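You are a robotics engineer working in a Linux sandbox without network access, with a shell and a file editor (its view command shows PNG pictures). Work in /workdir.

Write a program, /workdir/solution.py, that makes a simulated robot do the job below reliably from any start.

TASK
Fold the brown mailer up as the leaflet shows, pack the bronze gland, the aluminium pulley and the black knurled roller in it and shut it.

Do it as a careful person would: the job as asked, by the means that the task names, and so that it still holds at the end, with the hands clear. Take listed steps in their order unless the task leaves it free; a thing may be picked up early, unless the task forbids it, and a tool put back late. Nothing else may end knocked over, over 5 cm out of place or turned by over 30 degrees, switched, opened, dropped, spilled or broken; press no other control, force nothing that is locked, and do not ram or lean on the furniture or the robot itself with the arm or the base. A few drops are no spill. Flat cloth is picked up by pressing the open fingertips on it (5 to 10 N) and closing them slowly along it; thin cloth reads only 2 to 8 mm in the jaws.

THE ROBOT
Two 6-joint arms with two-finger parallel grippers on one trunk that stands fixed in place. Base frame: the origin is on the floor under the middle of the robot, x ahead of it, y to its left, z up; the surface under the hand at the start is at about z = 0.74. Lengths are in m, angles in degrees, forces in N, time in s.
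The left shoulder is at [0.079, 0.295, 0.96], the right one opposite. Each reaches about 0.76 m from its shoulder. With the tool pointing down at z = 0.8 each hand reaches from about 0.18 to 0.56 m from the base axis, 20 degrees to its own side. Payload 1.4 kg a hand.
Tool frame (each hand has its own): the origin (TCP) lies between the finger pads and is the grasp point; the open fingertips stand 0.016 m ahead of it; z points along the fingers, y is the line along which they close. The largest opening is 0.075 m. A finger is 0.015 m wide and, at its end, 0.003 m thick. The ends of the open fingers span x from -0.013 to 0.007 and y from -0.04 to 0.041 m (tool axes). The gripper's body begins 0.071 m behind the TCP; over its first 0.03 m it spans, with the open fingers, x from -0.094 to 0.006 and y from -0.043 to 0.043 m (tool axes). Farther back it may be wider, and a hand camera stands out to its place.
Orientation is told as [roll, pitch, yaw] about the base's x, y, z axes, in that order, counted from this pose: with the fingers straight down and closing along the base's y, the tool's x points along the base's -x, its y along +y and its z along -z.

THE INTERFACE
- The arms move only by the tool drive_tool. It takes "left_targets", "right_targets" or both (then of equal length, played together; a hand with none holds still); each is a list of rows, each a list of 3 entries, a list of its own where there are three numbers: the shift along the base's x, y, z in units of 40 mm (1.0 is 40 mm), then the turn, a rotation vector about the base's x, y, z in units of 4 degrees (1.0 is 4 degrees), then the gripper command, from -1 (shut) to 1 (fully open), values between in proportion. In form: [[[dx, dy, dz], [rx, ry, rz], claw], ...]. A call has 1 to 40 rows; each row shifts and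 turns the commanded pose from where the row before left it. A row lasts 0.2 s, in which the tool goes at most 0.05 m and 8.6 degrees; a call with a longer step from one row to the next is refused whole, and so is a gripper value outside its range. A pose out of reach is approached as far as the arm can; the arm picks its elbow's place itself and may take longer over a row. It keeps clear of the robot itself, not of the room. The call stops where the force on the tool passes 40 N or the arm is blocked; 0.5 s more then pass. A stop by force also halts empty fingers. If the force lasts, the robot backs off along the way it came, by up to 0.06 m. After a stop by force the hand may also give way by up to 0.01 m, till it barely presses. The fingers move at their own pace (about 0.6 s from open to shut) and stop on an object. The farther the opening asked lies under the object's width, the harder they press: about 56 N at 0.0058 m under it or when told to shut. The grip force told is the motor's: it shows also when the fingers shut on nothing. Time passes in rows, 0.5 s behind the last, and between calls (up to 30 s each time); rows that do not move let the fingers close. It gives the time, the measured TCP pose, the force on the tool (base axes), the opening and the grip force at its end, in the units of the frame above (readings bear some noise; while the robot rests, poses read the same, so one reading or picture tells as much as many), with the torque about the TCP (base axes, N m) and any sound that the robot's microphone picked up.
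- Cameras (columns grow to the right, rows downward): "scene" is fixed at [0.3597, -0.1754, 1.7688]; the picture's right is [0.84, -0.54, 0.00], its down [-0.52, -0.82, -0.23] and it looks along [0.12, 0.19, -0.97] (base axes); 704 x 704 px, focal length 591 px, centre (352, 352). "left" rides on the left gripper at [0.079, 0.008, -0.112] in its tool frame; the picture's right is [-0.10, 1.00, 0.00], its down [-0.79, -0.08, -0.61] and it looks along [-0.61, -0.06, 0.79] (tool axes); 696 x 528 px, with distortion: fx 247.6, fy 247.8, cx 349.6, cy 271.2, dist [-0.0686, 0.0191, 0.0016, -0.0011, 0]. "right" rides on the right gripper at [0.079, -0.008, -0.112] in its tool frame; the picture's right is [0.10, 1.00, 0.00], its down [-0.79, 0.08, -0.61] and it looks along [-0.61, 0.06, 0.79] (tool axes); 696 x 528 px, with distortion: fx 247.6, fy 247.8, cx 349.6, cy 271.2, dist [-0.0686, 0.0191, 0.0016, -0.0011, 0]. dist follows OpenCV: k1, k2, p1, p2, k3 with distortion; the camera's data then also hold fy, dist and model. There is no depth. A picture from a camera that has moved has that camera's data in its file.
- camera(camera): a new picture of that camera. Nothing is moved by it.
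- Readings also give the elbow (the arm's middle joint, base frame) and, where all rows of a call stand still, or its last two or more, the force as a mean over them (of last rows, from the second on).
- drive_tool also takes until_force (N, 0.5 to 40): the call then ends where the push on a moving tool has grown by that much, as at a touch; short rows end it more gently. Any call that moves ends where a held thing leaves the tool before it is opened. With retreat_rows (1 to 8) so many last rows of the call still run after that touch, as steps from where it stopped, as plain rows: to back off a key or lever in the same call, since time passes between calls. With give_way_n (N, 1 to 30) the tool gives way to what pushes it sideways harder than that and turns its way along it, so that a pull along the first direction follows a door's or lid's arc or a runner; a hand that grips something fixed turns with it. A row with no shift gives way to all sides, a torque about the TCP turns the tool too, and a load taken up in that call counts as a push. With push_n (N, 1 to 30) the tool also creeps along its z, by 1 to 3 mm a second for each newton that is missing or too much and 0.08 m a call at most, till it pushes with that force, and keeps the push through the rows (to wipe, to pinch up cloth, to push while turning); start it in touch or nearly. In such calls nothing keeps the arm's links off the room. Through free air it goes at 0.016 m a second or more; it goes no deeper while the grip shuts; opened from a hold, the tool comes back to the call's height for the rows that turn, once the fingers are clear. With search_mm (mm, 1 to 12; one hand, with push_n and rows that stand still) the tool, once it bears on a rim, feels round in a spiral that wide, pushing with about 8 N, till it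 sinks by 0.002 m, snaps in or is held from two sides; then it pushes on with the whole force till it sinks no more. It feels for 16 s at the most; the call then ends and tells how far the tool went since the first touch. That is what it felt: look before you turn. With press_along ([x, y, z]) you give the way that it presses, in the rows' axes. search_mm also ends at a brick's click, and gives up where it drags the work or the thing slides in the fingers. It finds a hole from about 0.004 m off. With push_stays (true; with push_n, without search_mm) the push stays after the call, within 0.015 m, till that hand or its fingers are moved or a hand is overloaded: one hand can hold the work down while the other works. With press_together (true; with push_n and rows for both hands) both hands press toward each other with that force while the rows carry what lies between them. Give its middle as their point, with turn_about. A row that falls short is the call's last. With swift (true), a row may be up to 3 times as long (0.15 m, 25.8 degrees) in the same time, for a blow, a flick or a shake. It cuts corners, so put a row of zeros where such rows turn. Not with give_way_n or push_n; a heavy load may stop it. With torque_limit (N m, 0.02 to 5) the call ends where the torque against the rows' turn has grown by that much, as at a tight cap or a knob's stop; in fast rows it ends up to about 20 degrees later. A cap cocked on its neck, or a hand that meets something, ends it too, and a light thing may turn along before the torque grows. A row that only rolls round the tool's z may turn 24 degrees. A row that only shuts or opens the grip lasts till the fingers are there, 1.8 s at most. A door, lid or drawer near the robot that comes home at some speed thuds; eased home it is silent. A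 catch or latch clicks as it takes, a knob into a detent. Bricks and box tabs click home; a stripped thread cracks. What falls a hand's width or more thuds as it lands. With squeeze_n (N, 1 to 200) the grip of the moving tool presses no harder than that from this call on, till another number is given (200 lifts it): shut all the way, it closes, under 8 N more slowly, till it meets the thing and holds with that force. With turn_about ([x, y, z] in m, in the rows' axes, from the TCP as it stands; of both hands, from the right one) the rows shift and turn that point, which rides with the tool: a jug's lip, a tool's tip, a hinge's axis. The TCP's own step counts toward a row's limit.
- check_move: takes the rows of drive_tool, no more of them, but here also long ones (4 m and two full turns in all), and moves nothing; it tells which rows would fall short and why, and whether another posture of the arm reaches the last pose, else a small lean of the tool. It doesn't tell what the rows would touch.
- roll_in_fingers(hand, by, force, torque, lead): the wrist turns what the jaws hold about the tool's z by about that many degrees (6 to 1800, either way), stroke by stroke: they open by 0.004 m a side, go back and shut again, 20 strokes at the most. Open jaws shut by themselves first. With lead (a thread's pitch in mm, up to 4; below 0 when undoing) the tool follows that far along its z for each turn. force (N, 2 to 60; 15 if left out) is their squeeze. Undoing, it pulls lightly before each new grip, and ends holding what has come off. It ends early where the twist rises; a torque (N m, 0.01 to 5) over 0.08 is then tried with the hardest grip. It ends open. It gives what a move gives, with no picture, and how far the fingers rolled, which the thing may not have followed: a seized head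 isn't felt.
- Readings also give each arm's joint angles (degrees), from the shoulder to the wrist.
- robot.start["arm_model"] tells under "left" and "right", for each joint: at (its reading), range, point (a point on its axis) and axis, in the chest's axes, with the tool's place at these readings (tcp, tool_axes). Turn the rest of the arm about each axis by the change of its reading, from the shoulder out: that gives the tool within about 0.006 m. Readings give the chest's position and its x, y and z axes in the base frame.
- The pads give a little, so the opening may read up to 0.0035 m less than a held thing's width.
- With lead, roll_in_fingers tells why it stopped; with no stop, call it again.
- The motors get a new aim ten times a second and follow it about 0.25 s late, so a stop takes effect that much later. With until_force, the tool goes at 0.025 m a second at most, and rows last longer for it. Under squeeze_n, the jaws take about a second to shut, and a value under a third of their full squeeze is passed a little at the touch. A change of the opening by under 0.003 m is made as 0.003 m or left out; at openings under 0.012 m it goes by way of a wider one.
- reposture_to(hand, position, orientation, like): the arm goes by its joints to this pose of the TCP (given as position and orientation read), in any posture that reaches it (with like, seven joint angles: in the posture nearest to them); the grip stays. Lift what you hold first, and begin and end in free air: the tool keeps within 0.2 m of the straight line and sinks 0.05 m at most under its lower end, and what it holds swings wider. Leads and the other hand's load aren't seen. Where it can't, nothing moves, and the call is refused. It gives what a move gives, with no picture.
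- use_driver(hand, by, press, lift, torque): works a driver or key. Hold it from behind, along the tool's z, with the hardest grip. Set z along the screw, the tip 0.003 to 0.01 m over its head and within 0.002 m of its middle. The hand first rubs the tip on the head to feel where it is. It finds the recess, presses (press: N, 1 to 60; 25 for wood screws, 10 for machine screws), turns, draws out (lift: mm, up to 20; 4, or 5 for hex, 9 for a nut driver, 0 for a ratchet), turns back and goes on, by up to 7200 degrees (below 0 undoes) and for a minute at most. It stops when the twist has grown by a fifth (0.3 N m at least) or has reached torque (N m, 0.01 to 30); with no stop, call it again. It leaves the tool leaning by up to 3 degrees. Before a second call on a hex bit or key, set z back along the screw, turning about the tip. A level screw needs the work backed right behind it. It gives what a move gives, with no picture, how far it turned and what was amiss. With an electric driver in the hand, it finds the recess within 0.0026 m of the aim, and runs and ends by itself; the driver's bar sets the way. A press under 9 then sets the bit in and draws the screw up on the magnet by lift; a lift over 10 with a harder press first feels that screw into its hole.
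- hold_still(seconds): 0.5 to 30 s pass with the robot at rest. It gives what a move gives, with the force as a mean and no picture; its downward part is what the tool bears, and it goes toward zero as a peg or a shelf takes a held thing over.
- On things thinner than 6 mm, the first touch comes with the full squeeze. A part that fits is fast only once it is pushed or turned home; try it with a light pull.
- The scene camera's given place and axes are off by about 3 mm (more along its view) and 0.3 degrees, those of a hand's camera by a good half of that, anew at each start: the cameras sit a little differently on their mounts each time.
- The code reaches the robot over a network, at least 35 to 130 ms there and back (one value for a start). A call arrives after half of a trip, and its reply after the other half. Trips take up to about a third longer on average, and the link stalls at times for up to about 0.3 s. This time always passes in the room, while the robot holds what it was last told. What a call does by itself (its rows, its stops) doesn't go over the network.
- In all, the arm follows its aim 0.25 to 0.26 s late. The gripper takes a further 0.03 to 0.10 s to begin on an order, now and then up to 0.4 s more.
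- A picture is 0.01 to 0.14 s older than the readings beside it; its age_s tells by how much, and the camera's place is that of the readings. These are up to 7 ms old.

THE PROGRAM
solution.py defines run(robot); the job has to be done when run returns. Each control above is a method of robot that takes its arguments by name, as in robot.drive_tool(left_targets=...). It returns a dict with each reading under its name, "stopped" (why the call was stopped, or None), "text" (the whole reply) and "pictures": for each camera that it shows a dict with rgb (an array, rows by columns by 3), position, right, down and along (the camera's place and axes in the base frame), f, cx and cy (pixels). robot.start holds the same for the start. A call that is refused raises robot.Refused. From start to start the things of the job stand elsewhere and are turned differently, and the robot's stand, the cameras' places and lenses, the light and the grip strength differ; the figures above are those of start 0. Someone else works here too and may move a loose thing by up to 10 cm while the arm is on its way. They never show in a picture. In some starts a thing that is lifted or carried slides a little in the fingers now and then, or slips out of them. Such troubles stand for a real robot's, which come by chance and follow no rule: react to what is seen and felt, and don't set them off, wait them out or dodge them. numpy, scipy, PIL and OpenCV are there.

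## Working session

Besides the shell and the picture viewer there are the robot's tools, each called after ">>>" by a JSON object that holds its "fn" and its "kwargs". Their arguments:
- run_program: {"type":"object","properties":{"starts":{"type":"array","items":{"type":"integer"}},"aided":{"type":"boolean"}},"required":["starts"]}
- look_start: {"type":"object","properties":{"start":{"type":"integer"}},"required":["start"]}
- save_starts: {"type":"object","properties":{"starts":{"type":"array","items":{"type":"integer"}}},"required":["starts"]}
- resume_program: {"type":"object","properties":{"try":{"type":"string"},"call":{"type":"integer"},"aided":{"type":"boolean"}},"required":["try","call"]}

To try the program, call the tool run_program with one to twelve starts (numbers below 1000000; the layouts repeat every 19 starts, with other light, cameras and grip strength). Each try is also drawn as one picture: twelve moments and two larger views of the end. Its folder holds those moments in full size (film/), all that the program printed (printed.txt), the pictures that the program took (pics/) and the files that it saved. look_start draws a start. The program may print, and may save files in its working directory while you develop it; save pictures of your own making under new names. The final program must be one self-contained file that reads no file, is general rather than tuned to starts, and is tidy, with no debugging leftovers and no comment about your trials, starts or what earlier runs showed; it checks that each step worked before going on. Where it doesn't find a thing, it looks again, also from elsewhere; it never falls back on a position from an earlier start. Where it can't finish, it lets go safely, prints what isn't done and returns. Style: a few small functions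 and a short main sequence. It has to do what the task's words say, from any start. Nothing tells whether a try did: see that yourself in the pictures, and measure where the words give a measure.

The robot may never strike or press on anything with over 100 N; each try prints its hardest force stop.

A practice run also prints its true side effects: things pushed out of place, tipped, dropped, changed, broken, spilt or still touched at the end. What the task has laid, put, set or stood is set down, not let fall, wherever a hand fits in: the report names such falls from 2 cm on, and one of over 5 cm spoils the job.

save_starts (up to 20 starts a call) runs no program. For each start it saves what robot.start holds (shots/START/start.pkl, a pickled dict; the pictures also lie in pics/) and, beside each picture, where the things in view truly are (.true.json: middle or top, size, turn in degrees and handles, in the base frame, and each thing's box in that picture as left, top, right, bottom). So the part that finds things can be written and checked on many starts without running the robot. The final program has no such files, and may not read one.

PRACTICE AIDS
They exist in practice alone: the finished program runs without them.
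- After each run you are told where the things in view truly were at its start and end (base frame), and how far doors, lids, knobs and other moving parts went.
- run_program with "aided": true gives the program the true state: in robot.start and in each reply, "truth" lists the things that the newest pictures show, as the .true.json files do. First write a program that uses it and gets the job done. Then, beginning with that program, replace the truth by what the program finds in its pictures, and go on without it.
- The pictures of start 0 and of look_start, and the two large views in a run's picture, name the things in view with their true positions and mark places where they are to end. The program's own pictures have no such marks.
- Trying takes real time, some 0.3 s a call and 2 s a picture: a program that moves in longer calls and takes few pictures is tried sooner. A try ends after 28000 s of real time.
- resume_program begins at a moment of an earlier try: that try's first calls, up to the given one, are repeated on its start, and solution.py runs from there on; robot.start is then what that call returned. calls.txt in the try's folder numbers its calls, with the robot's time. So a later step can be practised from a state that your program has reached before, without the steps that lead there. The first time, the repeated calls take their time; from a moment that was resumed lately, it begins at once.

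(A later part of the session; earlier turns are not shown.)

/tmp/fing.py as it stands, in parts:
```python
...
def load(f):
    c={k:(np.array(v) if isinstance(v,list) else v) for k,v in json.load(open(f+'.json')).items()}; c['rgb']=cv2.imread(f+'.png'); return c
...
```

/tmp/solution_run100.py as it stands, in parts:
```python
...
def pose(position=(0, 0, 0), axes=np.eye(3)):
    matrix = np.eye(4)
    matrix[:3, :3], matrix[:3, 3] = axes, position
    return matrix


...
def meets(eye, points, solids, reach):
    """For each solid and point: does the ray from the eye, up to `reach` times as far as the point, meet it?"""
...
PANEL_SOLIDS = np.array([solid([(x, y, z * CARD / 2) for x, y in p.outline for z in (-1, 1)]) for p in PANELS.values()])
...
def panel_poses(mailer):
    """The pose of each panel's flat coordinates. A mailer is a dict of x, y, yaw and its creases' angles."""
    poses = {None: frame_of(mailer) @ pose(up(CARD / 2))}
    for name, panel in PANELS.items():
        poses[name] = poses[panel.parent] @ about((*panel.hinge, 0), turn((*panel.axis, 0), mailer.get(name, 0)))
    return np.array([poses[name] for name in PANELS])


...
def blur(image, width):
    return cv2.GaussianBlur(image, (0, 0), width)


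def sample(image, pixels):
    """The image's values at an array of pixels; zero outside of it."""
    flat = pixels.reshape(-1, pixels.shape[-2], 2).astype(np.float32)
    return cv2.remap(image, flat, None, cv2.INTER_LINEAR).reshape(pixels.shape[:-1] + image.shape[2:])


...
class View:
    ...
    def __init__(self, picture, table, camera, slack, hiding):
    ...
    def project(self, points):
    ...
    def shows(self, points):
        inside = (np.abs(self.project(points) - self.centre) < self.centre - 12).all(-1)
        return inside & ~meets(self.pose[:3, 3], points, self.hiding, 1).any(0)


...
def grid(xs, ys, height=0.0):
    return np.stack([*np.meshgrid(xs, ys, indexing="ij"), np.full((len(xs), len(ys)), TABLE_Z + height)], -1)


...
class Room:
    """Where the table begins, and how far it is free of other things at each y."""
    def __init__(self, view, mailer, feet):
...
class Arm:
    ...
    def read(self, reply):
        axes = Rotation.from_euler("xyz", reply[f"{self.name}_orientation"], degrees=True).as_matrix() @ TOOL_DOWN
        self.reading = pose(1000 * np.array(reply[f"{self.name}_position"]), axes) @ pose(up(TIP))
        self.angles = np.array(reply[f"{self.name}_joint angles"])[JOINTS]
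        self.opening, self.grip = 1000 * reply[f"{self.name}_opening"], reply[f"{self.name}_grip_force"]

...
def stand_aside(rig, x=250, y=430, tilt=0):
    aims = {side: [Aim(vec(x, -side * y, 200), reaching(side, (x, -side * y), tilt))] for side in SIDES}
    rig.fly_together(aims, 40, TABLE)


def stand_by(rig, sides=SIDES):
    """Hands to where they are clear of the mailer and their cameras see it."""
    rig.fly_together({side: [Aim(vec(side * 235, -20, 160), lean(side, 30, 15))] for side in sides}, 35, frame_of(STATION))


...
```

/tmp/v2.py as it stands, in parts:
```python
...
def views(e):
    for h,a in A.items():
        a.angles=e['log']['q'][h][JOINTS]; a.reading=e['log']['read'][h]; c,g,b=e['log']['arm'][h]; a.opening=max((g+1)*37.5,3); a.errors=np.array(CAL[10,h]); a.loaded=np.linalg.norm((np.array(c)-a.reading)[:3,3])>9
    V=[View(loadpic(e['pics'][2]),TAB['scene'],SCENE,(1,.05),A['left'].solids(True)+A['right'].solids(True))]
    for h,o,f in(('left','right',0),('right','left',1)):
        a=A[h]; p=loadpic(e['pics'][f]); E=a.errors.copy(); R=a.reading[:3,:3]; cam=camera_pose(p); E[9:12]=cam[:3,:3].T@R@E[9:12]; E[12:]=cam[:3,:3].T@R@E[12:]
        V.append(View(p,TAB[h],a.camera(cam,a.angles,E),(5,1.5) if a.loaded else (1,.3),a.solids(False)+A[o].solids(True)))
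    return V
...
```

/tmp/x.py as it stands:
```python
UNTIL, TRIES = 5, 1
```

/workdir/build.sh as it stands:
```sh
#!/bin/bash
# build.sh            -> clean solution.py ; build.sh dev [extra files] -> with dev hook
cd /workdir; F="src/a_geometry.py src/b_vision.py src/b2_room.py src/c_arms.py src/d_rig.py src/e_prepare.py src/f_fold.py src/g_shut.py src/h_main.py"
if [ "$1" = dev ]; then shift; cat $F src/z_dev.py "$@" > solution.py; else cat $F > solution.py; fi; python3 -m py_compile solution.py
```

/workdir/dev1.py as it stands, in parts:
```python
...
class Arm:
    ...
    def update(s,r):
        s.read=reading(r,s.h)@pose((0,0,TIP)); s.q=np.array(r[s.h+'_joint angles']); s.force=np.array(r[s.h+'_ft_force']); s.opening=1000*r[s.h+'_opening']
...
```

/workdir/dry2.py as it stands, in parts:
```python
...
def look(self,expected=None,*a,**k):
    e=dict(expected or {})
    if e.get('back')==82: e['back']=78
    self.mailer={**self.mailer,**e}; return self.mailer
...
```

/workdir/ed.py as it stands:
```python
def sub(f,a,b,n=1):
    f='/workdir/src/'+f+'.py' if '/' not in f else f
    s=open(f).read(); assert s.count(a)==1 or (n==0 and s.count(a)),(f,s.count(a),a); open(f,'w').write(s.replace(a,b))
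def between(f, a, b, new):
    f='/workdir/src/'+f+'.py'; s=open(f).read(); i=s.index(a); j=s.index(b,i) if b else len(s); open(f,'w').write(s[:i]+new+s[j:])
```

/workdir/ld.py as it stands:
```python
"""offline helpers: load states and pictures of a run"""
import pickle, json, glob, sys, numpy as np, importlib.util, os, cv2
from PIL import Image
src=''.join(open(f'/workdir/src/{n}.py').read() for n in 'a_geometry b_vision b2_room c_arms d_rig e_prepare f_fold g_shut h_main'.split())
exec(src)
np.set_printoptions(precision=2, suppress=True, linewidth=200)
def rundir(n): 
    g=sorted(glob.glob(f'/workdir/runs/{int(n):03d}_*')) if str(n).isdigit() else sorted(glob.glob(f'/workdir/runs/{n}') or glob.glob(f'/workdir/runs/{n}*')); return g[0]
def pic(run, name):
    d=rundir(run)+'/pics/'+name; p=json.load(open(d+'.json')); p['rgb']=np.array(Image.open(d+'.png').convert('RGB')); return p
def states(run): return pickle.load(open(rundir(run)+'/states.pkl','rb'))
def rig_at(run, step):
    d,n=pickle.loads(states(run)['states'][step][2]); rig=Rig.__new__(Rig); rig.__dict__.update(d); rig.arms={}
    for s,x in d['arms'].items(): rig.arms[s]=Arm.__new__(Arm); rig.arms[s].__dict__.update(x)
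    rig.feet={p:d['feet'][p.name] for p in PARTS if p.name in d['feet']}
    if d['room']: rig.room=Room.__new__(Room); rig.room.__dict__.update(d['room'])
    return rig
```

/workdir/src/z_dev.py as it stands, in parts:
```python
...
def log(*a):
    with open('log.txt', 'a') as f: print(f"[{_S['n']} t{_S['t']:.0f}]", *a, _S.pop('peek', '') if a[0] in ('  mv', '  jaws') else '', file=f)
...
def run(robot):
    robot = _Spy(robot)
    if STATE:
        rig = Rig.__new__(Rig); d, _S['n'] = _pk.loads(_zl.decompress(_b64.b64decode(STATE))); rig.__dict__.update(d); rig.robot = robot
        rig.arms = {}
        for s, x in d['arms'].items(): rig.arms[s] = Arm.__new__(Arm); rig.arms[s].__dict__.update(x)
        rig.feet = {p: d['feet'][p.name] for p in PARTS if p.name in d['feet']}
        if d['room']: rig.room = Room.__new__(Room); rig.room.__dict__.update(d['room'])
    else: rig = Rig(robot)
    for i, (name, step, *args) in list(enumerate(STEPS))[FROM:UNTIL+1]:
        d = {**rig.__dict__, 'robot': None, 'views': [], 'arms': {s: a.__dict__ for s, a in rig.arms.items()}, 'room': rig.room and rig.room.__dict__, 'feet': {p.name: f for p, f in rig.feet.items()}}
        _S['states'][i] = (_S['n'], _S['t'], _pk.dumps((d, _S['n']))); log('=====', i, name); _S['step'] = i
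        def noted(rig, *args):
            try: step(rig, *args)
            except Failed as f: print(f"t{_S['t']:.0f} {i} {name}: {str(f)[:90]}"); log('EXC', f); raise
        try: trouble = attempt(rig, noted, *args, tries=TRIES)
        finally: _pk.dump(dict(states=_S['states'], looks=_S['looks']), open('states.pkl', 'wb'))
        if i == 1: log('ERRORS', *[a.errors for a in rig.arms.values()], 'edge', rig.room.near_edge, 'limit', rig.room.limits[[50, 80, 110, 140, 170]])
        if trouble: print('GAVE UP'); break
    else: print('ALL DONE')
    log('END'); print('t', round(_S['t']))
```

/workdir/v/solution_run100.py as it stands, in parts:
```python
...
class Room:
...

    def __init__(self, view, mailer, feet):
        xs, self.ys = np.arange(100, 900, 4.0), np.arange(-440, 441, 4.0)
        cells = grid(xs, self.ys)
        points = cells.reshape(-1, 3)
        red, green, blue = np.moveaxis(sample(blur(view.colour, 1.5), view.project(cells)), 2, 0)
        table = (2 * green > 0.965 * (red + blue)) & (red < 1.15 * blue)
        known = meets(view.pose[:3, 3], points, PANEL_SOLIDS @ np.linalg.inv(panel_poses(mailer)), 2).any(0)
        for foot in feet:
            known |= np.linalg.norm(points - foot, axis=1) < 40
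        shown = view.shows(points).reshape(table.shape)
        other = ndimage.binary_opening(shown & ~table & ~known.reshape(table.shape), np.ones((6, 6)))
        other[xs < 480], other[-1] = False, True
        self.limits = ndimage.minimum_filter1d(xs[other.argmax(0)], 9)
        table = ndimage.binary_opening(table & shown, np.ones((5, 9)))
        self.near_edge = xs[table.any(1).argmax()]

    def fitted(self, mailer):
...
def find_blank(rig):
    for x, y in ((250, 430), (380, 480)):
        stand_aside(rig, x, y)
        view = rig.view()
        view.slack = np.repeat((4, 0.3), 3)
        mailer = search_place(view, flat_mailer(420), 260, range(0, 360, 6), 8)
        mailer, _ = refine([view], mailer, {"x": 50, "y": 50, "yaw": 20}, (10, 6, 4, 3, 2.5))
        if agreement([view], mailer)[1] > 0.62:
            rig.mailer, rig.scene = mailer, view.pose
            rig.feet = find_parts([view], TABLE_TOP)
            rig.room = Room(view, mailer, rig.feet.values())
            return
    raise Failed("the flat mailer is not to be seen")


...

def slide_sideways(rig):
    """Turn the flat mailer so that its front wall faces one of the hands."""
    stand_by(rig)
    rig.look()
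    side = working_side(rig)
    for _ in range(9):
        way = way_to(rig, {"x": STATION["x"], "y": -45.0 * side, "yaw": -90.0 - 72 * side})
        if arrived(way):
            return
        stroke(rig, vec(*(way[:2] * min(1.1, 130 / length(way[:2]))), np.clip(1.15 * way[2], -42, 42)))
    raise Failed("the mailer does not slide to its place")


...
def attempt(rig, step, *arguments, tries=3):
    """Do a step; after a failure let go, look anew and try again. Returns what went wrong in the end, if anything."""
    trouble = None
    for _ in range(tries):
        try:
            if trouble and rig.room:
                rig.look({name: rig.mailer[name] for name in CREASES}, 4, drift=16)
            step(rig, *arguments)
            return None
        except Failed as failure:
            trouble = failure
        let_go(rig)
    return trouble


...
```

```bash
cd /workdir && cat lk.py | head -40; cat > /tmp/room107.py <<'EOF'
import sys
exec(open('/workdir/lk.py').read())
r='101_start107'
st=states(r); print(st['states'].keys(), [L['n'] for L in st['looks']][:3])
import glob
print(sorted(glob.glob(f'/workdir/runs/{r}/pics/*scene.png'))[:4])
EOF
python3 /tmp/room107.py; grep -h -o "edge [0-9.]*" runs/09[5-7]_start*/log.txt runs/08*_start*/log.txt 2>/dev/null | sort | uniq -c | sort -k3 -n | tr '\n' ';'
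```

```text
"""offline re-look helpers: L = looks(run); views_of(run, i); show(views, mailer)"""
exec(open('/workdir/ld.py').read())
def looks(run): return states(run)['looks']
def views_of(run, i):
    st=states(run); L=st['looks'][i]; d=rundir(run)
    k=max(k for k,(n,t,_) in st['states'].items() if n<=L['n']); rig=rig_at(run,k)
    for s,x in pickle.loads(L['arms']).items(): rig.arms[s].__dict__.update(x)
    F=sorted((int(os.path.basename(f).split('_')[0]),os.path.basename(f)[:-4]) for f in glob.glob(d+'/pics/*.png') if '/000_' not in f)
    C=[int(l.split()[0]) for l in open(d+'/calls.txt') if 'camera' in l]; F=[(c,n) for c,(j,n) in zip(C[::-1],F[::-1])][::-1]
    out=[]
    for side in (None,)+tuple(L['args'][1].get('sides',SIDES)):
        cam=SIDES.get(side,'scene'); c=[n for j,n in F if n.endswith(cam) and j<=L['n']]
        p=pic(run,c[-1])
        class R:
            def camera(s,camera): return {'pictures':{camera:p}}
        rig.robot=R(); rig.swaying=False; v=rig.view(side); v.rgb=p['rgb']; v.name=c[-1]; out.append(v)
    return rig,L,out
OFF={}
def show(views,mailer,scale=3,size=200,truth=None):
    ims=[]
    for v in views:
        c=v.project(place(frame_of(mailer),[(0,0,40)]))[0]; sz=size if v.lens is not None and np.any(v.lens) else size*0.8
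        e=visible_edges(v,mailer); s=520/sz
        M=np.array([[s,0,260-s*c[0]],[0,s,260-s*c[1]]]); im=cv2.warpAffine(v.rgb,M,(520,520),flags=cv2.INTER_CUBIC)
        for p,o in zip(e.pixel,e.outer): cv2.circle(im,tuple(int(x) for x in M@np.r_[p,1]),1,(0,255,0) if o else (0,255,255),-1)
        cv2.putText(im,v.name,(3,15),0,0.5,(255,255,0)); ims.append(im)
    Image.fromarray(np.hstack(ims)).save('/workdir/v/a.png')
dict_keys([0, 1, 2, 3, 4, 5]) [4, 39, 108]
['/workdir/runs/101_start107/pics/000_scene.png', '/workdir/runs/101_start107/pics/003_scene.png', '/workdir/runs/101_start107/pics/004_scene.png', '/workdir/runs/101_start107/pics/045_scene.png']
      2 edge ;      2 edge 176.0;      6 edge 180.0;      4 edge 184.0;      3 edge 228.0;      4 edge 232.0;      1 edge 236.0;      3 edge 264.0;      1 edge 272.0;      2 edge 276.0;      7 edge 280.0;      1 edge 284.0;
```

View /workdir/runs/101_start107/pics/003_scene.png

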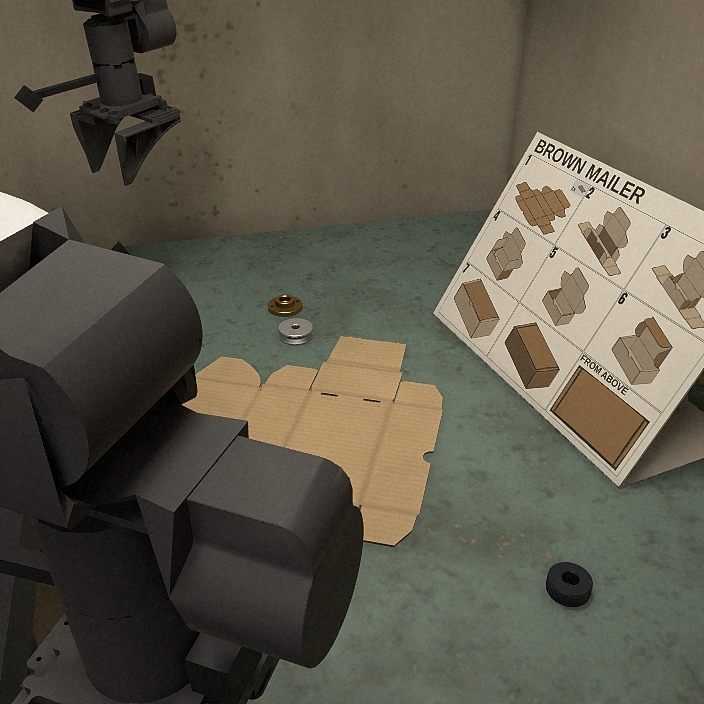

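```bash
cd /workdir && ls shots | wc -l; python3 - <<'EOF'
import json,glob,re,numpy as np
C={}
for f in glob.glob('/workdir/runs/*/pics/000_scene.json')+glob.glob('/workdir/shots/*/pics/000_scene.json'):
    s=int(re.search(r'(?:start|shots/)(\d+)',f)[1]); d=json.load(open(f)); C[s]=(d['position'],d['f'],d['along'])
for s in sorted(C):
    p,f,a=C[s]; t=(0.74-p[2])/a[2]; print(s, np.round(p,2), round(f), 'hits', np.round(np.array(p)+t*np.array(a),2)[:2], 'elev', round(np.degrees(np.arcsin(-a[2]))))
EOF
sed -n 1,40p ld.py
```

```text
19
0 [ 0.36 -0.18  1.77] 591 hits [0.49 0.03] elev 77
1 [ 0.02 -0.11  2.07] 967 hits [0.47 0.06] elev 70
2 [0.19 0.2  2.14] 906 hits [0.45 0.05] elev 78
3 [0.05 0.07 2.07] 967 hits [ 0.48 -0.08] elev 71
4 [ 0.22 -0.92  1.58] 967 hits [0.48 0.16] elev 37
5 [ 0.24 -0.01  1.72] 711 hits [0.45 0.12] elev 76
6 [ 0.16 -0.16  2.08] 967 hits [0.57 0.08] elev 71
7 [0.18 0.26 1.84] 794 hits [ 0.42 -0.09] elev 69
8 [0.05 0.16 2.1 ] 967 hits [ 0.5 -0. ] elev 71
9 [0.29 0.02 1.77] 585 hits [ 0.53 -0.12] elev 75
10 [ 0.22 -0.06  1.8 ] 647 hits [0.45 0.03] elev 77
11 [ 0.3  -0.13  1.71] 661 hits [0.57 0.06] elev 71
12 [ 0.22 -0.26  1.85] 743 hits [0.51 0.08] elev 68
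13 [0.24 0.02 1.74] 607 hits [0.44 0.04] elev 79
14 [ 0.17 -0.2   1.78] 604 hits [0.46 0.07] elev 69
15 [ 0.38 -0.02  1.81] 578 hits [0.43 0.04] elev 85
16 [-0.02 -0.13  2.02] 967 hits [0.49 0.09] elev 67
17 [0.1  0.27 2.08] 967 hits [0.46 0.13] elev 74
18 [0.27 0.22 1.83] 744 hits [0.43 0.04] elev 78
20 [ 0.24 -0.12  1.76] 606 hits [0.46 0.01] elev 76
21 [0.36 0.08 1.83] 708 hits [0.49 0.04] elev 83
22 [0.26 0.09 1.86] 666 hits [ 0.38 -0.05] elev 81
25 [0.12 0.35 2.07] 878 hits [ 0.46 -0.01] elev 69
26 [ 0.24 -0.03  1.84] 530 hits [0.37 0.02] elev 83
28 [ 0.3  -0.04  1.78] 554 hits [ 0.51 -0.09] elev 78
29 [ 0.3  -0.22  1.79] 565 hits [ 0.42 -0.01] elev 77
30 [0.36 0.28 1.79] 776 hits [ 0.52 -0.05] elev 71
31 [0.16 0.35 1.78] 761 hits [ 0.53 -0.01] elev 64
38 [ 0.39 -0.01  1.79] 665 hits [ 0.52 -0.01] elev 83
100 [ 0.13 -0.03  1.69] 728 hits [0.47 0.13] elev 68
101 [ 0.24 -0.78  1.77] 967 hits [0.58 0.18] elev 45
102 [0.14 0.32 1.77] 784 hits [ 0.43 -0.1 ] elev 64
103 [0.03 0.35 2.05] 967 hits [ 0.41 -0.02] elev 68
104 [0.24 0.03 1.83] 565 hits [ 0.47 -0.05] elev 77
105 [ 0.3  -0.11  1.81] 564 hits [0.41 0.  ] elev 81
106 [0.37 0.22 1.83] 783 hits [ 0.53 -0.03] elev 75
107 [ 0.32 -0.69  1.35] 778 hits [0.54 0.2 ] elev 33
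108 [-0.06 -0.02  2.01] 967 hits [0.52 0.07] elev 65
109 [ 0.28 -0.08  1.82] 946 hits [ 0.5  -0.12] elev 78
"""offline helpers: load states and pictures of a run"""
import pickle, json, glob, sys, numpy as np, importlib.util, os, cv2
from PIL import Image
src=''.join(open(f'/workdir/src/{n}.py').read() for n in 'a_geometry b_vision b2_room c_arms d_rig e_prepare f_fold g_shut h_main'.split())
exec(src)
np.set_printoptions(precision=2, suppress=True, linewidth=200)
def rundir(n): 
    g=sorted(glob.glob(f'/workdir/runs/{int(n):03d}_*')) if str(n).isdigit() else sorted(glob.glob(f'/workdir/runs/{n}') or glob.glob(f'/workdir/runs/{n}*')); return g[0]
def pic(run, name):
    d=rundir(run)+'/pics/'+name; p=json.load(open(d+'.json')); p['rgb']=np.array(Image.open(d+'.png').convert('RGB')); return p
def states(run): return pickle.load(open(rundir(run)+'/states.pkl','rb'))
def rig_at(run, step):
    d,n=pickle.loads(states(run)['states'][step][2]); rig=Rig.__new__(Rig); rig.__dict__.update(d); rig.arms={}
    for s,x in d['arms'].items(): rig.arms[s]=Arm.__new__(Arm); rig.arms[s].__dict__.update(x)
    rig.feet={p:d['feet'][p.name] for p in PARTS if p.name in d['feet']}
    if d['room']: rig.room=Room.__new__(Room); rig.room.__dict__.update(d['room'])
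    return rig
```

>>> {"fn": "save_starts", "kwargs": {"starts": [200,201,202,203,204,205,206,207,208,209,210,211,212,213,214,215,216,217,218,219]}}

```text
shots/200: start.pkl, pics/000_scene.true.json, pics/000_right.true.json, pics/000_left.true.json
shots/201: start.pkl, pics/000_scene.true.json, pics/000_right.true.json, pics/000_left.true.json
shots/202: start.pkl, pics/000_scene.true.json, pics/000_right.true.json, pics/000_left.true.json
shots/203: start.pkl, pics/000_scene.true.json, pics/000_right.true.json, pics/000_left.true.json
shots/204: start.pkl, pics/000_scene.true.json, pics/000_right.true.json, pics/000_left.true.json
shots/205: start.pkl, pics/000_scene.true.json, pics/000_right.true.json, pics/000_left.true.json
shots/206: start.pkl, pics/000_scene.true.json, pics/000_right.true.json, pics/000_left.true.json
shots/207: start.pkl, pics/000_scene.true.json, pics/000_right.true.json, pics/000_left.true.json
shots/208: start.pkl, pics/000_scene.true.json, pics/000_right.true.json, pics/000_left.true.json
shots/209: start.pkl, pics/000_scene.true.json, pics/000_right.true.json, pics/000_left.true.json
shots/210: start.pkl, pics/000_scene.true.json, pics/000_right.true.json, pics/000_left.true.json
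shots/211: start.pkl, pics/000_scene.true.json, pics/000_right.true.json, pics/000_left.true.json
shots/212: start.pkl, pics/000_scene.true.json, pics/000_right.true.json, pics/000_left.true.json
shots/213: start.pkl, pics/000_scene.true.json, pics/000_right.true.json, pics/000_left.true.json
shots/214: start.pkl, pics/000_scene.true.json, pics/000_right.true.json, pics/000_left.true.json
shots/215: start.pkl, pics/000_scene.true.json, pics/000_right.true.json, pics/000_left.true.json
shots/216: start.pkl, pics/000_scene.true.json, pics/000_right.true.json, pics/000_left.true.json
shots/217: start.pkl, pics/000_scene.true.json, pics/000_right.true.json, pics/000_left.true.json
shots/218: start.pkl, pics/000_scene.true.json, pics/000_right.true.json, pics/000_left.true.json
shots/219: start.pkl, pics/000_scene.true.json, pics/000_right.true.json, pics/000_left.true.json
```

>>> {"fn": "save_starts", "kwargs": {"starts": [220,221,222,223,224,225,226,227,228,229,230,231,232,233,234,235,236,237,238,239]}}

```text
shots/220: start.pkl, pics/000_scene.true.json, pics/000_right.true.json, pics/000_left.true.json
shots/221: start.pkl, pics/000_scene.true.json, pics/000_right.true.json, pics/000_left.true.json
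shots/222: start.pkl, pics/000_scene.true.json, pics/000_right.true.json, pics/000_left.true.json
shots/223: start.pkl, pics/000_scene.true.json, pics/000_right.true.json, pics/000_left.true.json
shots/224: start.pkl, pics/000_scene.true.json, pics/000_right.true.json, pics/000_left.true.json
shots/225: start.pkl, pics/000_scene.true.json, pics/000_right.true.json, pics/000_left.true.json
shots/226: start.pkl, pics/000_scene.true.json, pics/000_right.true.json, pics/000_left.true.json
shots/227: start.pkl, pics/000_scene.true.json, pics/000_right.true.json, pics/000_left.true.json
shots/228: start.pkl, pics/000_scene.true.json, pics/000_right.true.json, pics/000_left.true.json
shots/229: start.pkl, pics/000_scene.true.json, pics/000_right.true.json, pics/000_left.true.json
shots/230: start.pkl, pics/000_scene.true.json, pics/000_right.true.json, pics/000_left.true.json
shots/231: start.pkl, pics/000_scene.true.json, pics/000_right.true.json, pics/000_left.true.json
shots/232: start.pkl, pics/000_scene.true.json, pics/000_right.true.json, pics/000_left.true.json
shots/233: start.pkl, pics/000_scene.true.json, pics/000_right.true.json, pics/000_left.true.json
shots/234: start.pkl, pics/000_scene.true.json, pics/000_right.true.json, pics/000_left.true.json
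shots/235: start.pkl, pics/000_scene.true.json, pics/000_right.true.json, pics/000_left.true.json
shots/236: start.pkl, pics/000_scene.true.json, pics/000_right.true.json, pics/000_left.true.json
shots/237: start.pkl, pics/000_scene.true.json, pics/000_right.true.json, pics/000_left.true.json
shots/238: start.pkl, pics/000_scene.true.json, pics/000_right.true.json, pics/000_left.true.json
shots/239: start.pkl, pics/000_scene.true.json, pics/000_right.true.json, pics/000_left.true.json
```

>>> {"fn": "save_starts", "kwargs": {"starts": [240,241,242,243,244,245,246,247,248,249,250,251,252,253,254,255,256,257,258,259]}}

```text
shots/240: start.pkl, pics/000_scene.true.json, pics/000_right.true.json, pics/000_left.true.json
shots/241: start.pkl, pics/000_scene.true.json, pics/000_right.true.json, pics/000_left.true.json
shots/242: start.pkl, pics/000_scene.true.json, pics/000_right.true.json, pics/000_left.true.json
shots/243: start.pkl, pics/000_scene.true.json, pics/000_right.true.json, pics/000_left.true.json
shots/244: start.pkl, pics/000_scene.true.json, pics/000_right.true.json, pics/000_left.true.json
shots/245: start.pkl, pics/000_scene.true.json, pics/000_right.true.json, pics/000_left.true.json
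shots/246: start.pkl, pics/000_scene.true.json, pics/000_right.true.json, pics/000_left.true.json
shots/247: start.pkl, pics/000_scene.true.json, pics/000_right.true.json, pics/000_left.true.json
shots/248: start.pkl, pics/000_scene.true.json, pics/000_right.true.json, pics/000_left.true.json
shots/249: start.pkl, pics/000_scene.true.json, pics/000_right.true.json, pics/000_left.true.json
shots/250: start.pkl, pics/000_scene.true.json, pics/000_right.true.json, pics/000_left.true.json
shots/251: start.pkl, pics/000_scene.true.json, pics/000_right.true.json, pics/000_left.true.json
shots/252: start.pkl, pics/000_scene.true.json, pics/000_right.true.json, pics/000_left.true.json
shots/253: start.pkl, pics/000_scene.true.json, pics/000_right.true.json, pics/000_left.true.json
shots/254: start.pkl, pics/000_scene.true.json, pics/000_right.true.json, pics/000_left.true.json
shots/255: start.pkl, pics/000_scene.true.json, pics/000_right.true.json, pics/000_left.true.json
shots/256: start.pkl, pics/000_scene.true.json, pics/000_right.true.json, pics/000_left.true.json
shots/257: start.pkl, pics/000_scene.true.json, pics/000_right.true.json, pics/000_left.true.json
shots/258: start.pkl, pics/000_scene.true.json, pics/000_right.true.json, pics/000_left.true.json
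shots/259: start.pkl, pics/000_scene.true.json, pics/000_right.true.json, pics/000_left.true.json
```

>>> {"fn": "save_starts", "kwargs": {"starts": [260,261,262,263,264,265,266,267,268,269,270,271,272,273,274,275,276,277,278,279]}}

```text
shots/260: start.pkl, pics/000_scene.true.json, pics/000_right.true.json, pics/000_left.true.json
shots/261: start.pkl, pics/000_scene.true.json, pics/000_right.true.json, pics/000_left.true.json
shots/262: start.pkl, pics/000_scene.true.json, pics/000_right.true.json, pics/000_left.true.json
shots/263: start.pkl, pics/000_scene.true.json, pics/000_right.true.json, pics/000_left.true.json
shots/264: start.pkl, pics/000_scene.true.json, pics/000_right.true.json, pics/000_left.true.json
shots/265: start.pkl, pics/000_scene.true.json, pics/000_right.true.json, pics/000_left.true.json
shots/266: start.pkl, pics/000_scene.true.json, pics/000_right.true.json, pics/000_left.true.json
shots/267: start.pkl, pics/000_scene.true.json, pics/000_right.true.json, pics/000_left.true.json
shots/268: start.pkl, pics/000_scene.true.json, pics/000_right.true.json, pics/000_left.true.json
shots/269: start.pkl, pics/000_scene.true.json, pics/000_right.true.json, pics/000_left.true.json
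shots/270: start.pkl, pics/000_scene.true.json, pics/000_right.true.json, pics/000_left.true.json
shots/271: start.pkl, pics/000_scene.true.json, pics/000_right.true.json, pics/000_left.true.json
shots/272: start.pkl, pics/000_scene.true.json, pics/000_right.true.json, pics/000_left.true.json
shots/273: start.pkl, pics/000_scene.true.json, pics/000_right.true.json, pics/000_left.true.json
shots/274: start.pkl, pics/000_scene.true.json, pics/000_right.true.json, pics/000_left.true.json
shots/275: start.pkl, pics/000_scene.true.json, pics/000_right.true.json, pics/000_left.true.json
shots/276: start.pkl, pics/000_scene.true.json, pics/000_right.true.json, pics/000_left.true.json
shots/277: start.pkl, pics/000_scene.true.json, pics/000_right.true.json, pics/000_left.true.json
shots/278: start.pkl, pics/000_scene.true.json, pics/000_right.true.json, pics/000_left.true.json
shots/279: start.pkl, pics/000_scene.true.json, pics/000_right.true.json, pics/000_left.true.json
```

```bash
cd /workdir && python3 - <<'EOF'
import json,glob,re,numpy as np
from PIL import Image
import cv2
C={}
for f in glob.glob('/workdir/shots/2??/pics/000_scene.json'):
    s=int(re.search(r'shots/(\d+)',f)[1]); d=json.load(open(f)); C[s]=(d['position'],d['f'],d['along'])
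for s in sorted(C):
    p,f,a=C[s]; t=(0.74-p[2])/a[2]; el=np.degrees(np.arcsin(-a[2]))
    if el<62 or abs(p[1])>0.4 or p[0]>0.5: print(s, s%19, np.round(p,2), round(f), 'hits', np.round(np.array(p)+t*np.array(a),2)[:2], 'elev', round(el))
print(len(C))
ims=[]
for s in sorted(C):
    im=cv2.resize(np.array(Image.open(f'/workdir/shots/{s}/pics/000_scene.png').convert('RGB')),(150,150),interpolation=cv2.INTER_AREA); cv2.putText(im,str(s),(2,12),0,0.45,(255,255,0)); ims.append(im)
Image.fromarray(np.vstack([np.hstack(ims[i:i+10]) for i in range(0,len(ims),10)])).save('/workdir/v/a.png')
EOF
```

```text
229 1 [-0.3  -1.08  1.83] 967 hits [0.62 0.19] elev 35
272 6 [ 0.25 -0.53  1.51] 651 hits [0.51 0.19] elev 45
274 8 [ 0.3  -1.02  1.58] 967 hits [0.45 0.05] elev 38
80
```

View /workdir/v/a.png

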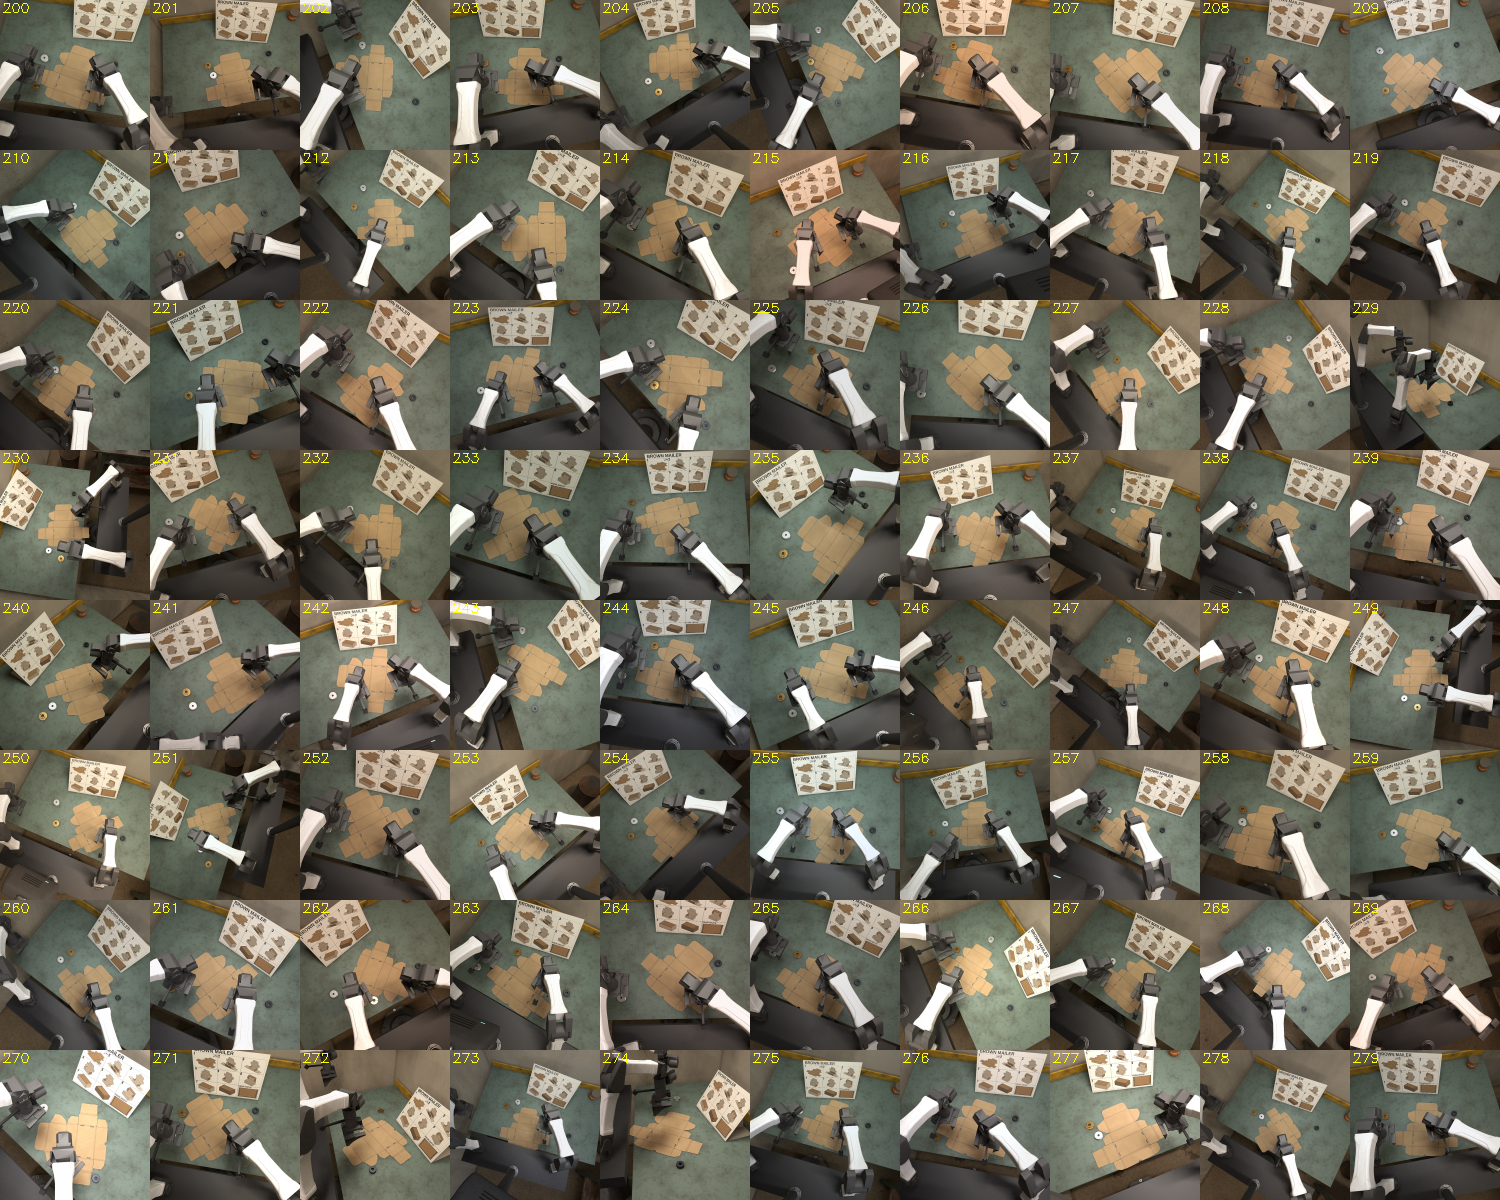

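```bash
cd /workdir && python3 - <<'EOF'
from ed import *
sub('b2_room', '''    def __init__(self, view, mailer, feet):
        xs, self.ys = np.arange(100, 900, 4.0), np.arange(-440, 441, 4.0)
        cells = grid(xs, self.ys)
        points = cells.reshape(-1, 3)
        red, green, blue = np.moveaxis(sample(blur(view.colour, 1.5), view.project(cells)), 2, 0)
        table = (2 * green > 0.965 * (red + blue)) & (red < 1.15 * blue)
        known = meets(view.pose[:3, 3], points, PANEL_SOLIDS @ np.linalg.inv(panel_poses(mailer)), 2).any(0)
        for foot in feet:
            known |= np.linalg.norm(points - foot, axis=1) < 40
        shown = view.shows(points).reshape(table.shape)
        other = ndimage.binary_opening(shown & ~table & ~known.reshape(table.shape), np.ones((6, 6)))
        other[xs < 480], other[-1] = False, True
        self.limits = ndimage.minimum_filter1d(xs[other.argmax(0)], 9)
        table = ndimage.binary_opening(table & shown, np.ones((5, 9)))
        self.near_edge = xs[table.any(1).argmax()]
''', '''    def __init__(self, views, mailer, feet):
        xs, self.ys = np.arange(100, 900, 4.0), np.arange(-440, 441, 4.0)
        cells = grid(xs, self.ys)
        points = cells.reshape(-1, 3)
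        shown, table = np.zeros((2, len(xs), len(self.ys)), bool)
        for view in views:
            red, green, blue = np.moveaxis(sample(blur(view.colour, 1.5), view.project(cells)), 2, 0)
            in_sight = view.shows(points).reshape(shown.shape)
            shown |= in_sight
            table |= in_sight & (2 * green > 0.965 * (red + blue)) & (red < 1.15 * blue)
        known = meets(views[0].pose[:3, 3], points, PANEL_SOLIDS @ np.linalg.inv(panel_poses(mailer)), 2).any(0)
        for foot in feet:
            known |= np.linalg.norm(points - foot, axis=1) < 40
        other = ndimage.binary_opening(shown & ~table & ~known.reshape(table.shape), np.ones((6, 6)))
        other[xs < 480], other[-1] = False, True
        self.limits = ndimage.minimum_filter1d(xs[other.argmax(0)], 9)
        self.near_edge = xs[ndimage.binary_opening(table, np.ones((5, 9))).any(1).argmax()]
''')
sub('e_prepare', '''            rig.room = Room(view, mailer, rig.feet.values())
''', '')
sub('e_prepare', '''def slide_sideways(rig):
    """Turn the flat mailer so that its front wall faces one of the hands."""
    stand_by(rig)
    rig.look()
    side''', '''def survey(rig):
    """Find the free room on the table from two pictures, in which the arms hide different parts of it."""
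    stand_aside(rig)
    first = rig.view()
    stand_by(rig)
    rig.look()
    rig.room = Room([first, rig.views[0]], rig.mailer, rig.feet.values())


def slide_sideways(rig):
    """Turn the flat mailer so that its front wall faces one of the hands."""
    survey(rig)
    side''')
sub('h_main', 'if trouble and rig.room:', 'if trouble and rig.views:')
sub('z_dev', '''        if i == 1: log('ERRORS', *[a.errors for a in rig.arms.values()], 'edge', rig.room.near_edge, 'limit', rig.room.limits[[50, 80, 110, 140, 170]])''',
 '''        if i == 1: log('ERRORS', *[a.errors for a in rig.arms.values()])
        if i == 5 and rig.room: log('ROOM edge', rig.room.near_edge, 'limit', rig.room.limits[[50, 80, 110, 140, 170]])''')
sub('z_dev', "rig.__dict__.update(d); rig.robot = robot", "rig.__dict__.update(d); rig.robot = robot; rig.views = [None]")
EOF
echo "UNTIL, TRIES = 99, 3" > /tmp/x.py; ./build.sh dev /tmp/x.py; REAL=1 timeout 500 python3 dry2.py 12 2>&1 | tail -4
```

```text
    G['stand_aside'](rig); rig.mailer=G['flat_mailer'](*M[:2,3],np.degrees(np.arctan2(M[1,0],M[0,0]))); rig.feet={P:1000*np.array([*T[P.name]['centre'][:2],.74]) for P in G['PARTS']}; rig.room=G['Room'](v,rig.mailer,rig.feet.values())
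                                                                                                                                                                                                 ~~~~~~~~~^^^^^^^^^^^^^^^^^^^^^^^^^^^^^^^^
  File "sol", line 482, in __init__
TypeError: 'View' object is not iterable
```

```bash
cd /workdir && cat dry2.py | cut -c1-330
```

```text
"dry2.py START [k] : runs the src program against a fake robot (limits, keep-out, hand-hand) with vision bypassed"
import sys,pickle,traceback,glob
from hand import *
from off import truth,truepose
from fit0 import reading
import os,functools
@functools.lru_cache(None)
def hulls(o): return {k:ConvexHull(v).equations for k,v in hand_parts(o).items()}
def card_check(s,rows,note,i):
    if not os.environ.get('CARD') or not any(f.name=='fly_together' for f in traceback.extract_stack()): return
    PP=G['panel_poses'](rig.mailer)
    for h in rows:
        I=np.linalg.inv(s.T[h]); H=hulls(round((s.g[h]+1)*37.5))
        for n,P in zip(G['PANELS'],PP):
            p=place(I@P,PTS[n][::2])
            if p[:,2].min()>30 or np.linalg.norm(p,axis=1).min()>230: continue
            d,k=min(((p@E[:,:3].T+E[:,3]).max(1).min()-1.5,k) for k,E in H.items())
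            if d<float(os.environ['CARD']): note(h[0]+' '+''.join(w[0] for w in n.split()) if ' ' in n else h[0]+' '+n,d,i,' '+k)
src=open('dry.py').read().replace("            if i%3 and i<N-1: continue","            card_check(s,rows,note,i)\n            if i%3 and i<N-1: continue"); exec(src[src.index('class Fake'):src.index("        if W:")]+'''        if W: print(f'call {s.n}','<'.join(f'{f.name}:{f.lineno}' for f in traceback.extract_stack()[::-1] if
        return s.reply()
''')
n=int(sys.argv[1]); K=float(sys.argv[2]) if len(sys.argv)>2 else 0.63; UNTIL=int(sys.argv[3]) if len(sys.argv)>3 else 99
G={}; code=''.join(open(f).read() for f in sorted(glob.glob('src/[a-h]*.py'),key=lambda f:f.replace('b2_','b_z'))); open('/tmp/sol.py','w').write(code); exec(compile(code,'sol','exec'),G)
import os
if os.environ.get('REAL'): G['JOINT_STIFFNESS']=G['JOINT_STIFFNESS']*1e3
f=Fake(n); T=truth(n%19); M=truepose(T); Rig=G['Rig']; rig=Rig(f); S={}
def look(self,expected=None,*a,**k):
    e=dict(expected or {})
    if e.get('back')==82: e['back']=78
    self.mailer={**self.mailer,**e}; return self.mailer
Rig.look=look; view=Rig.view
def find_blank(rig):
    p=f.start['pictures']['scene']; v=G['View'](p,rig.tables['scene'],rig.scene,(1,1),[x for a in rig.arms.values() for x in a.solids(True)])
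    G['stand_aside'](rig); rig.mailer=G['flat_mailer'](*M[:2,3],np.degrees(np.arctan2(M[1,0],M[0,0]))); rig.feet={P:1000*np.array([*T[P.name]['centre'][:2],.74]) for P in G['PARTS']}; rig.room=G['Room'](v,rig.mailer,rig.feet.values())
    print('mailer',[round(rig.mailer[k]) for k in('x','y','yaw')],'edge',rig.room.near_edge)
Rig.view=lambda *a:None
G['STEPS'][0]=('find',find_blank); G['see_again']=lambda *a:True; G['seen_inside']=lambda rig,p,felt:(G['stand_by'](rig),felt)[1]; G['holds']=lambda *a:True; G['sight_blank']=lambda rig,side:rig.arms[side].sightings.append(0)
jaws=Rig.jaws
def j(self,side,o,sq=200):
    jaws(self,side,o,sq); self.arms[side].grip=10; return o or 6
Rig.jaws=j
def po(rig,side,arc,crease,target):
    out=np.sign(G['PANELS'][crease].hinge[1])
    for a,F in((140,9),(150,15),(160,22)):
        if a<target+5: rig.move(side,arc(a+3).pushing(0,-.25*out*F,-F))
    return target
G['press_over']=po; here=Rig.here
def tog(self,paths,pace=10,frame=None,**k):
    for s,p in paths.items(): S[s]=(G['frame_of'](self.mailer) if frame is None else frame)@pose(p[-1].point,p[-1].axes)@pose(-np.array(p[-1].at,float))
    return tog0(self,paths,pace,frame,**k)
tog0=Rig.together; Rig.together=tog
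for s,a in rig.arms.items(): a.tip=(lambda s,a:lambda:S.get(s,a.reading))(s,a)
st=G['stroke']
def stroke(rig,way):
    if len(sys.argv)>4: print('   stroke',[round(rig.mailer[k]) for k in('x','y','yaw')],way)
    t=f.n; st(rig,way); S['strokes']=S.get('strokes',0)+1
G['stroke']=stroke
def req(c,t):
    if not c: print('  require failed:',t,)
G['require']=req
for name,step,*args in G['STEPS'][:UNTIL+1]:
    t=f.t; step(rig,*args)
    if len(sys.argv)>4: print('==',name,round(f.t-t),[round(rig.mailer[k]) for k in('x','y','yaw')])
print('dry ok',S.get('strokes'),f.n,'calls',round(f.t),'s')
```

```bash
cd /workdir && sed -i "s/G\['Room'\](v,rig.mailer/G['Room']([v],rig.mailer/; s/^Rig.view=lambda \*a:None/Rig.view=lambda *a:None; G['survey']=lambda rig:(G['stand_aside'](rig),G['stand_by'](rig))/" dry2.py && REAL=1 timeout 500 python3 dry2.py 12 2>&1 | tail -2
```

```text
mailer [475, 12, 62] edge 228.0
dry ok 2 419 calls 637 s
```

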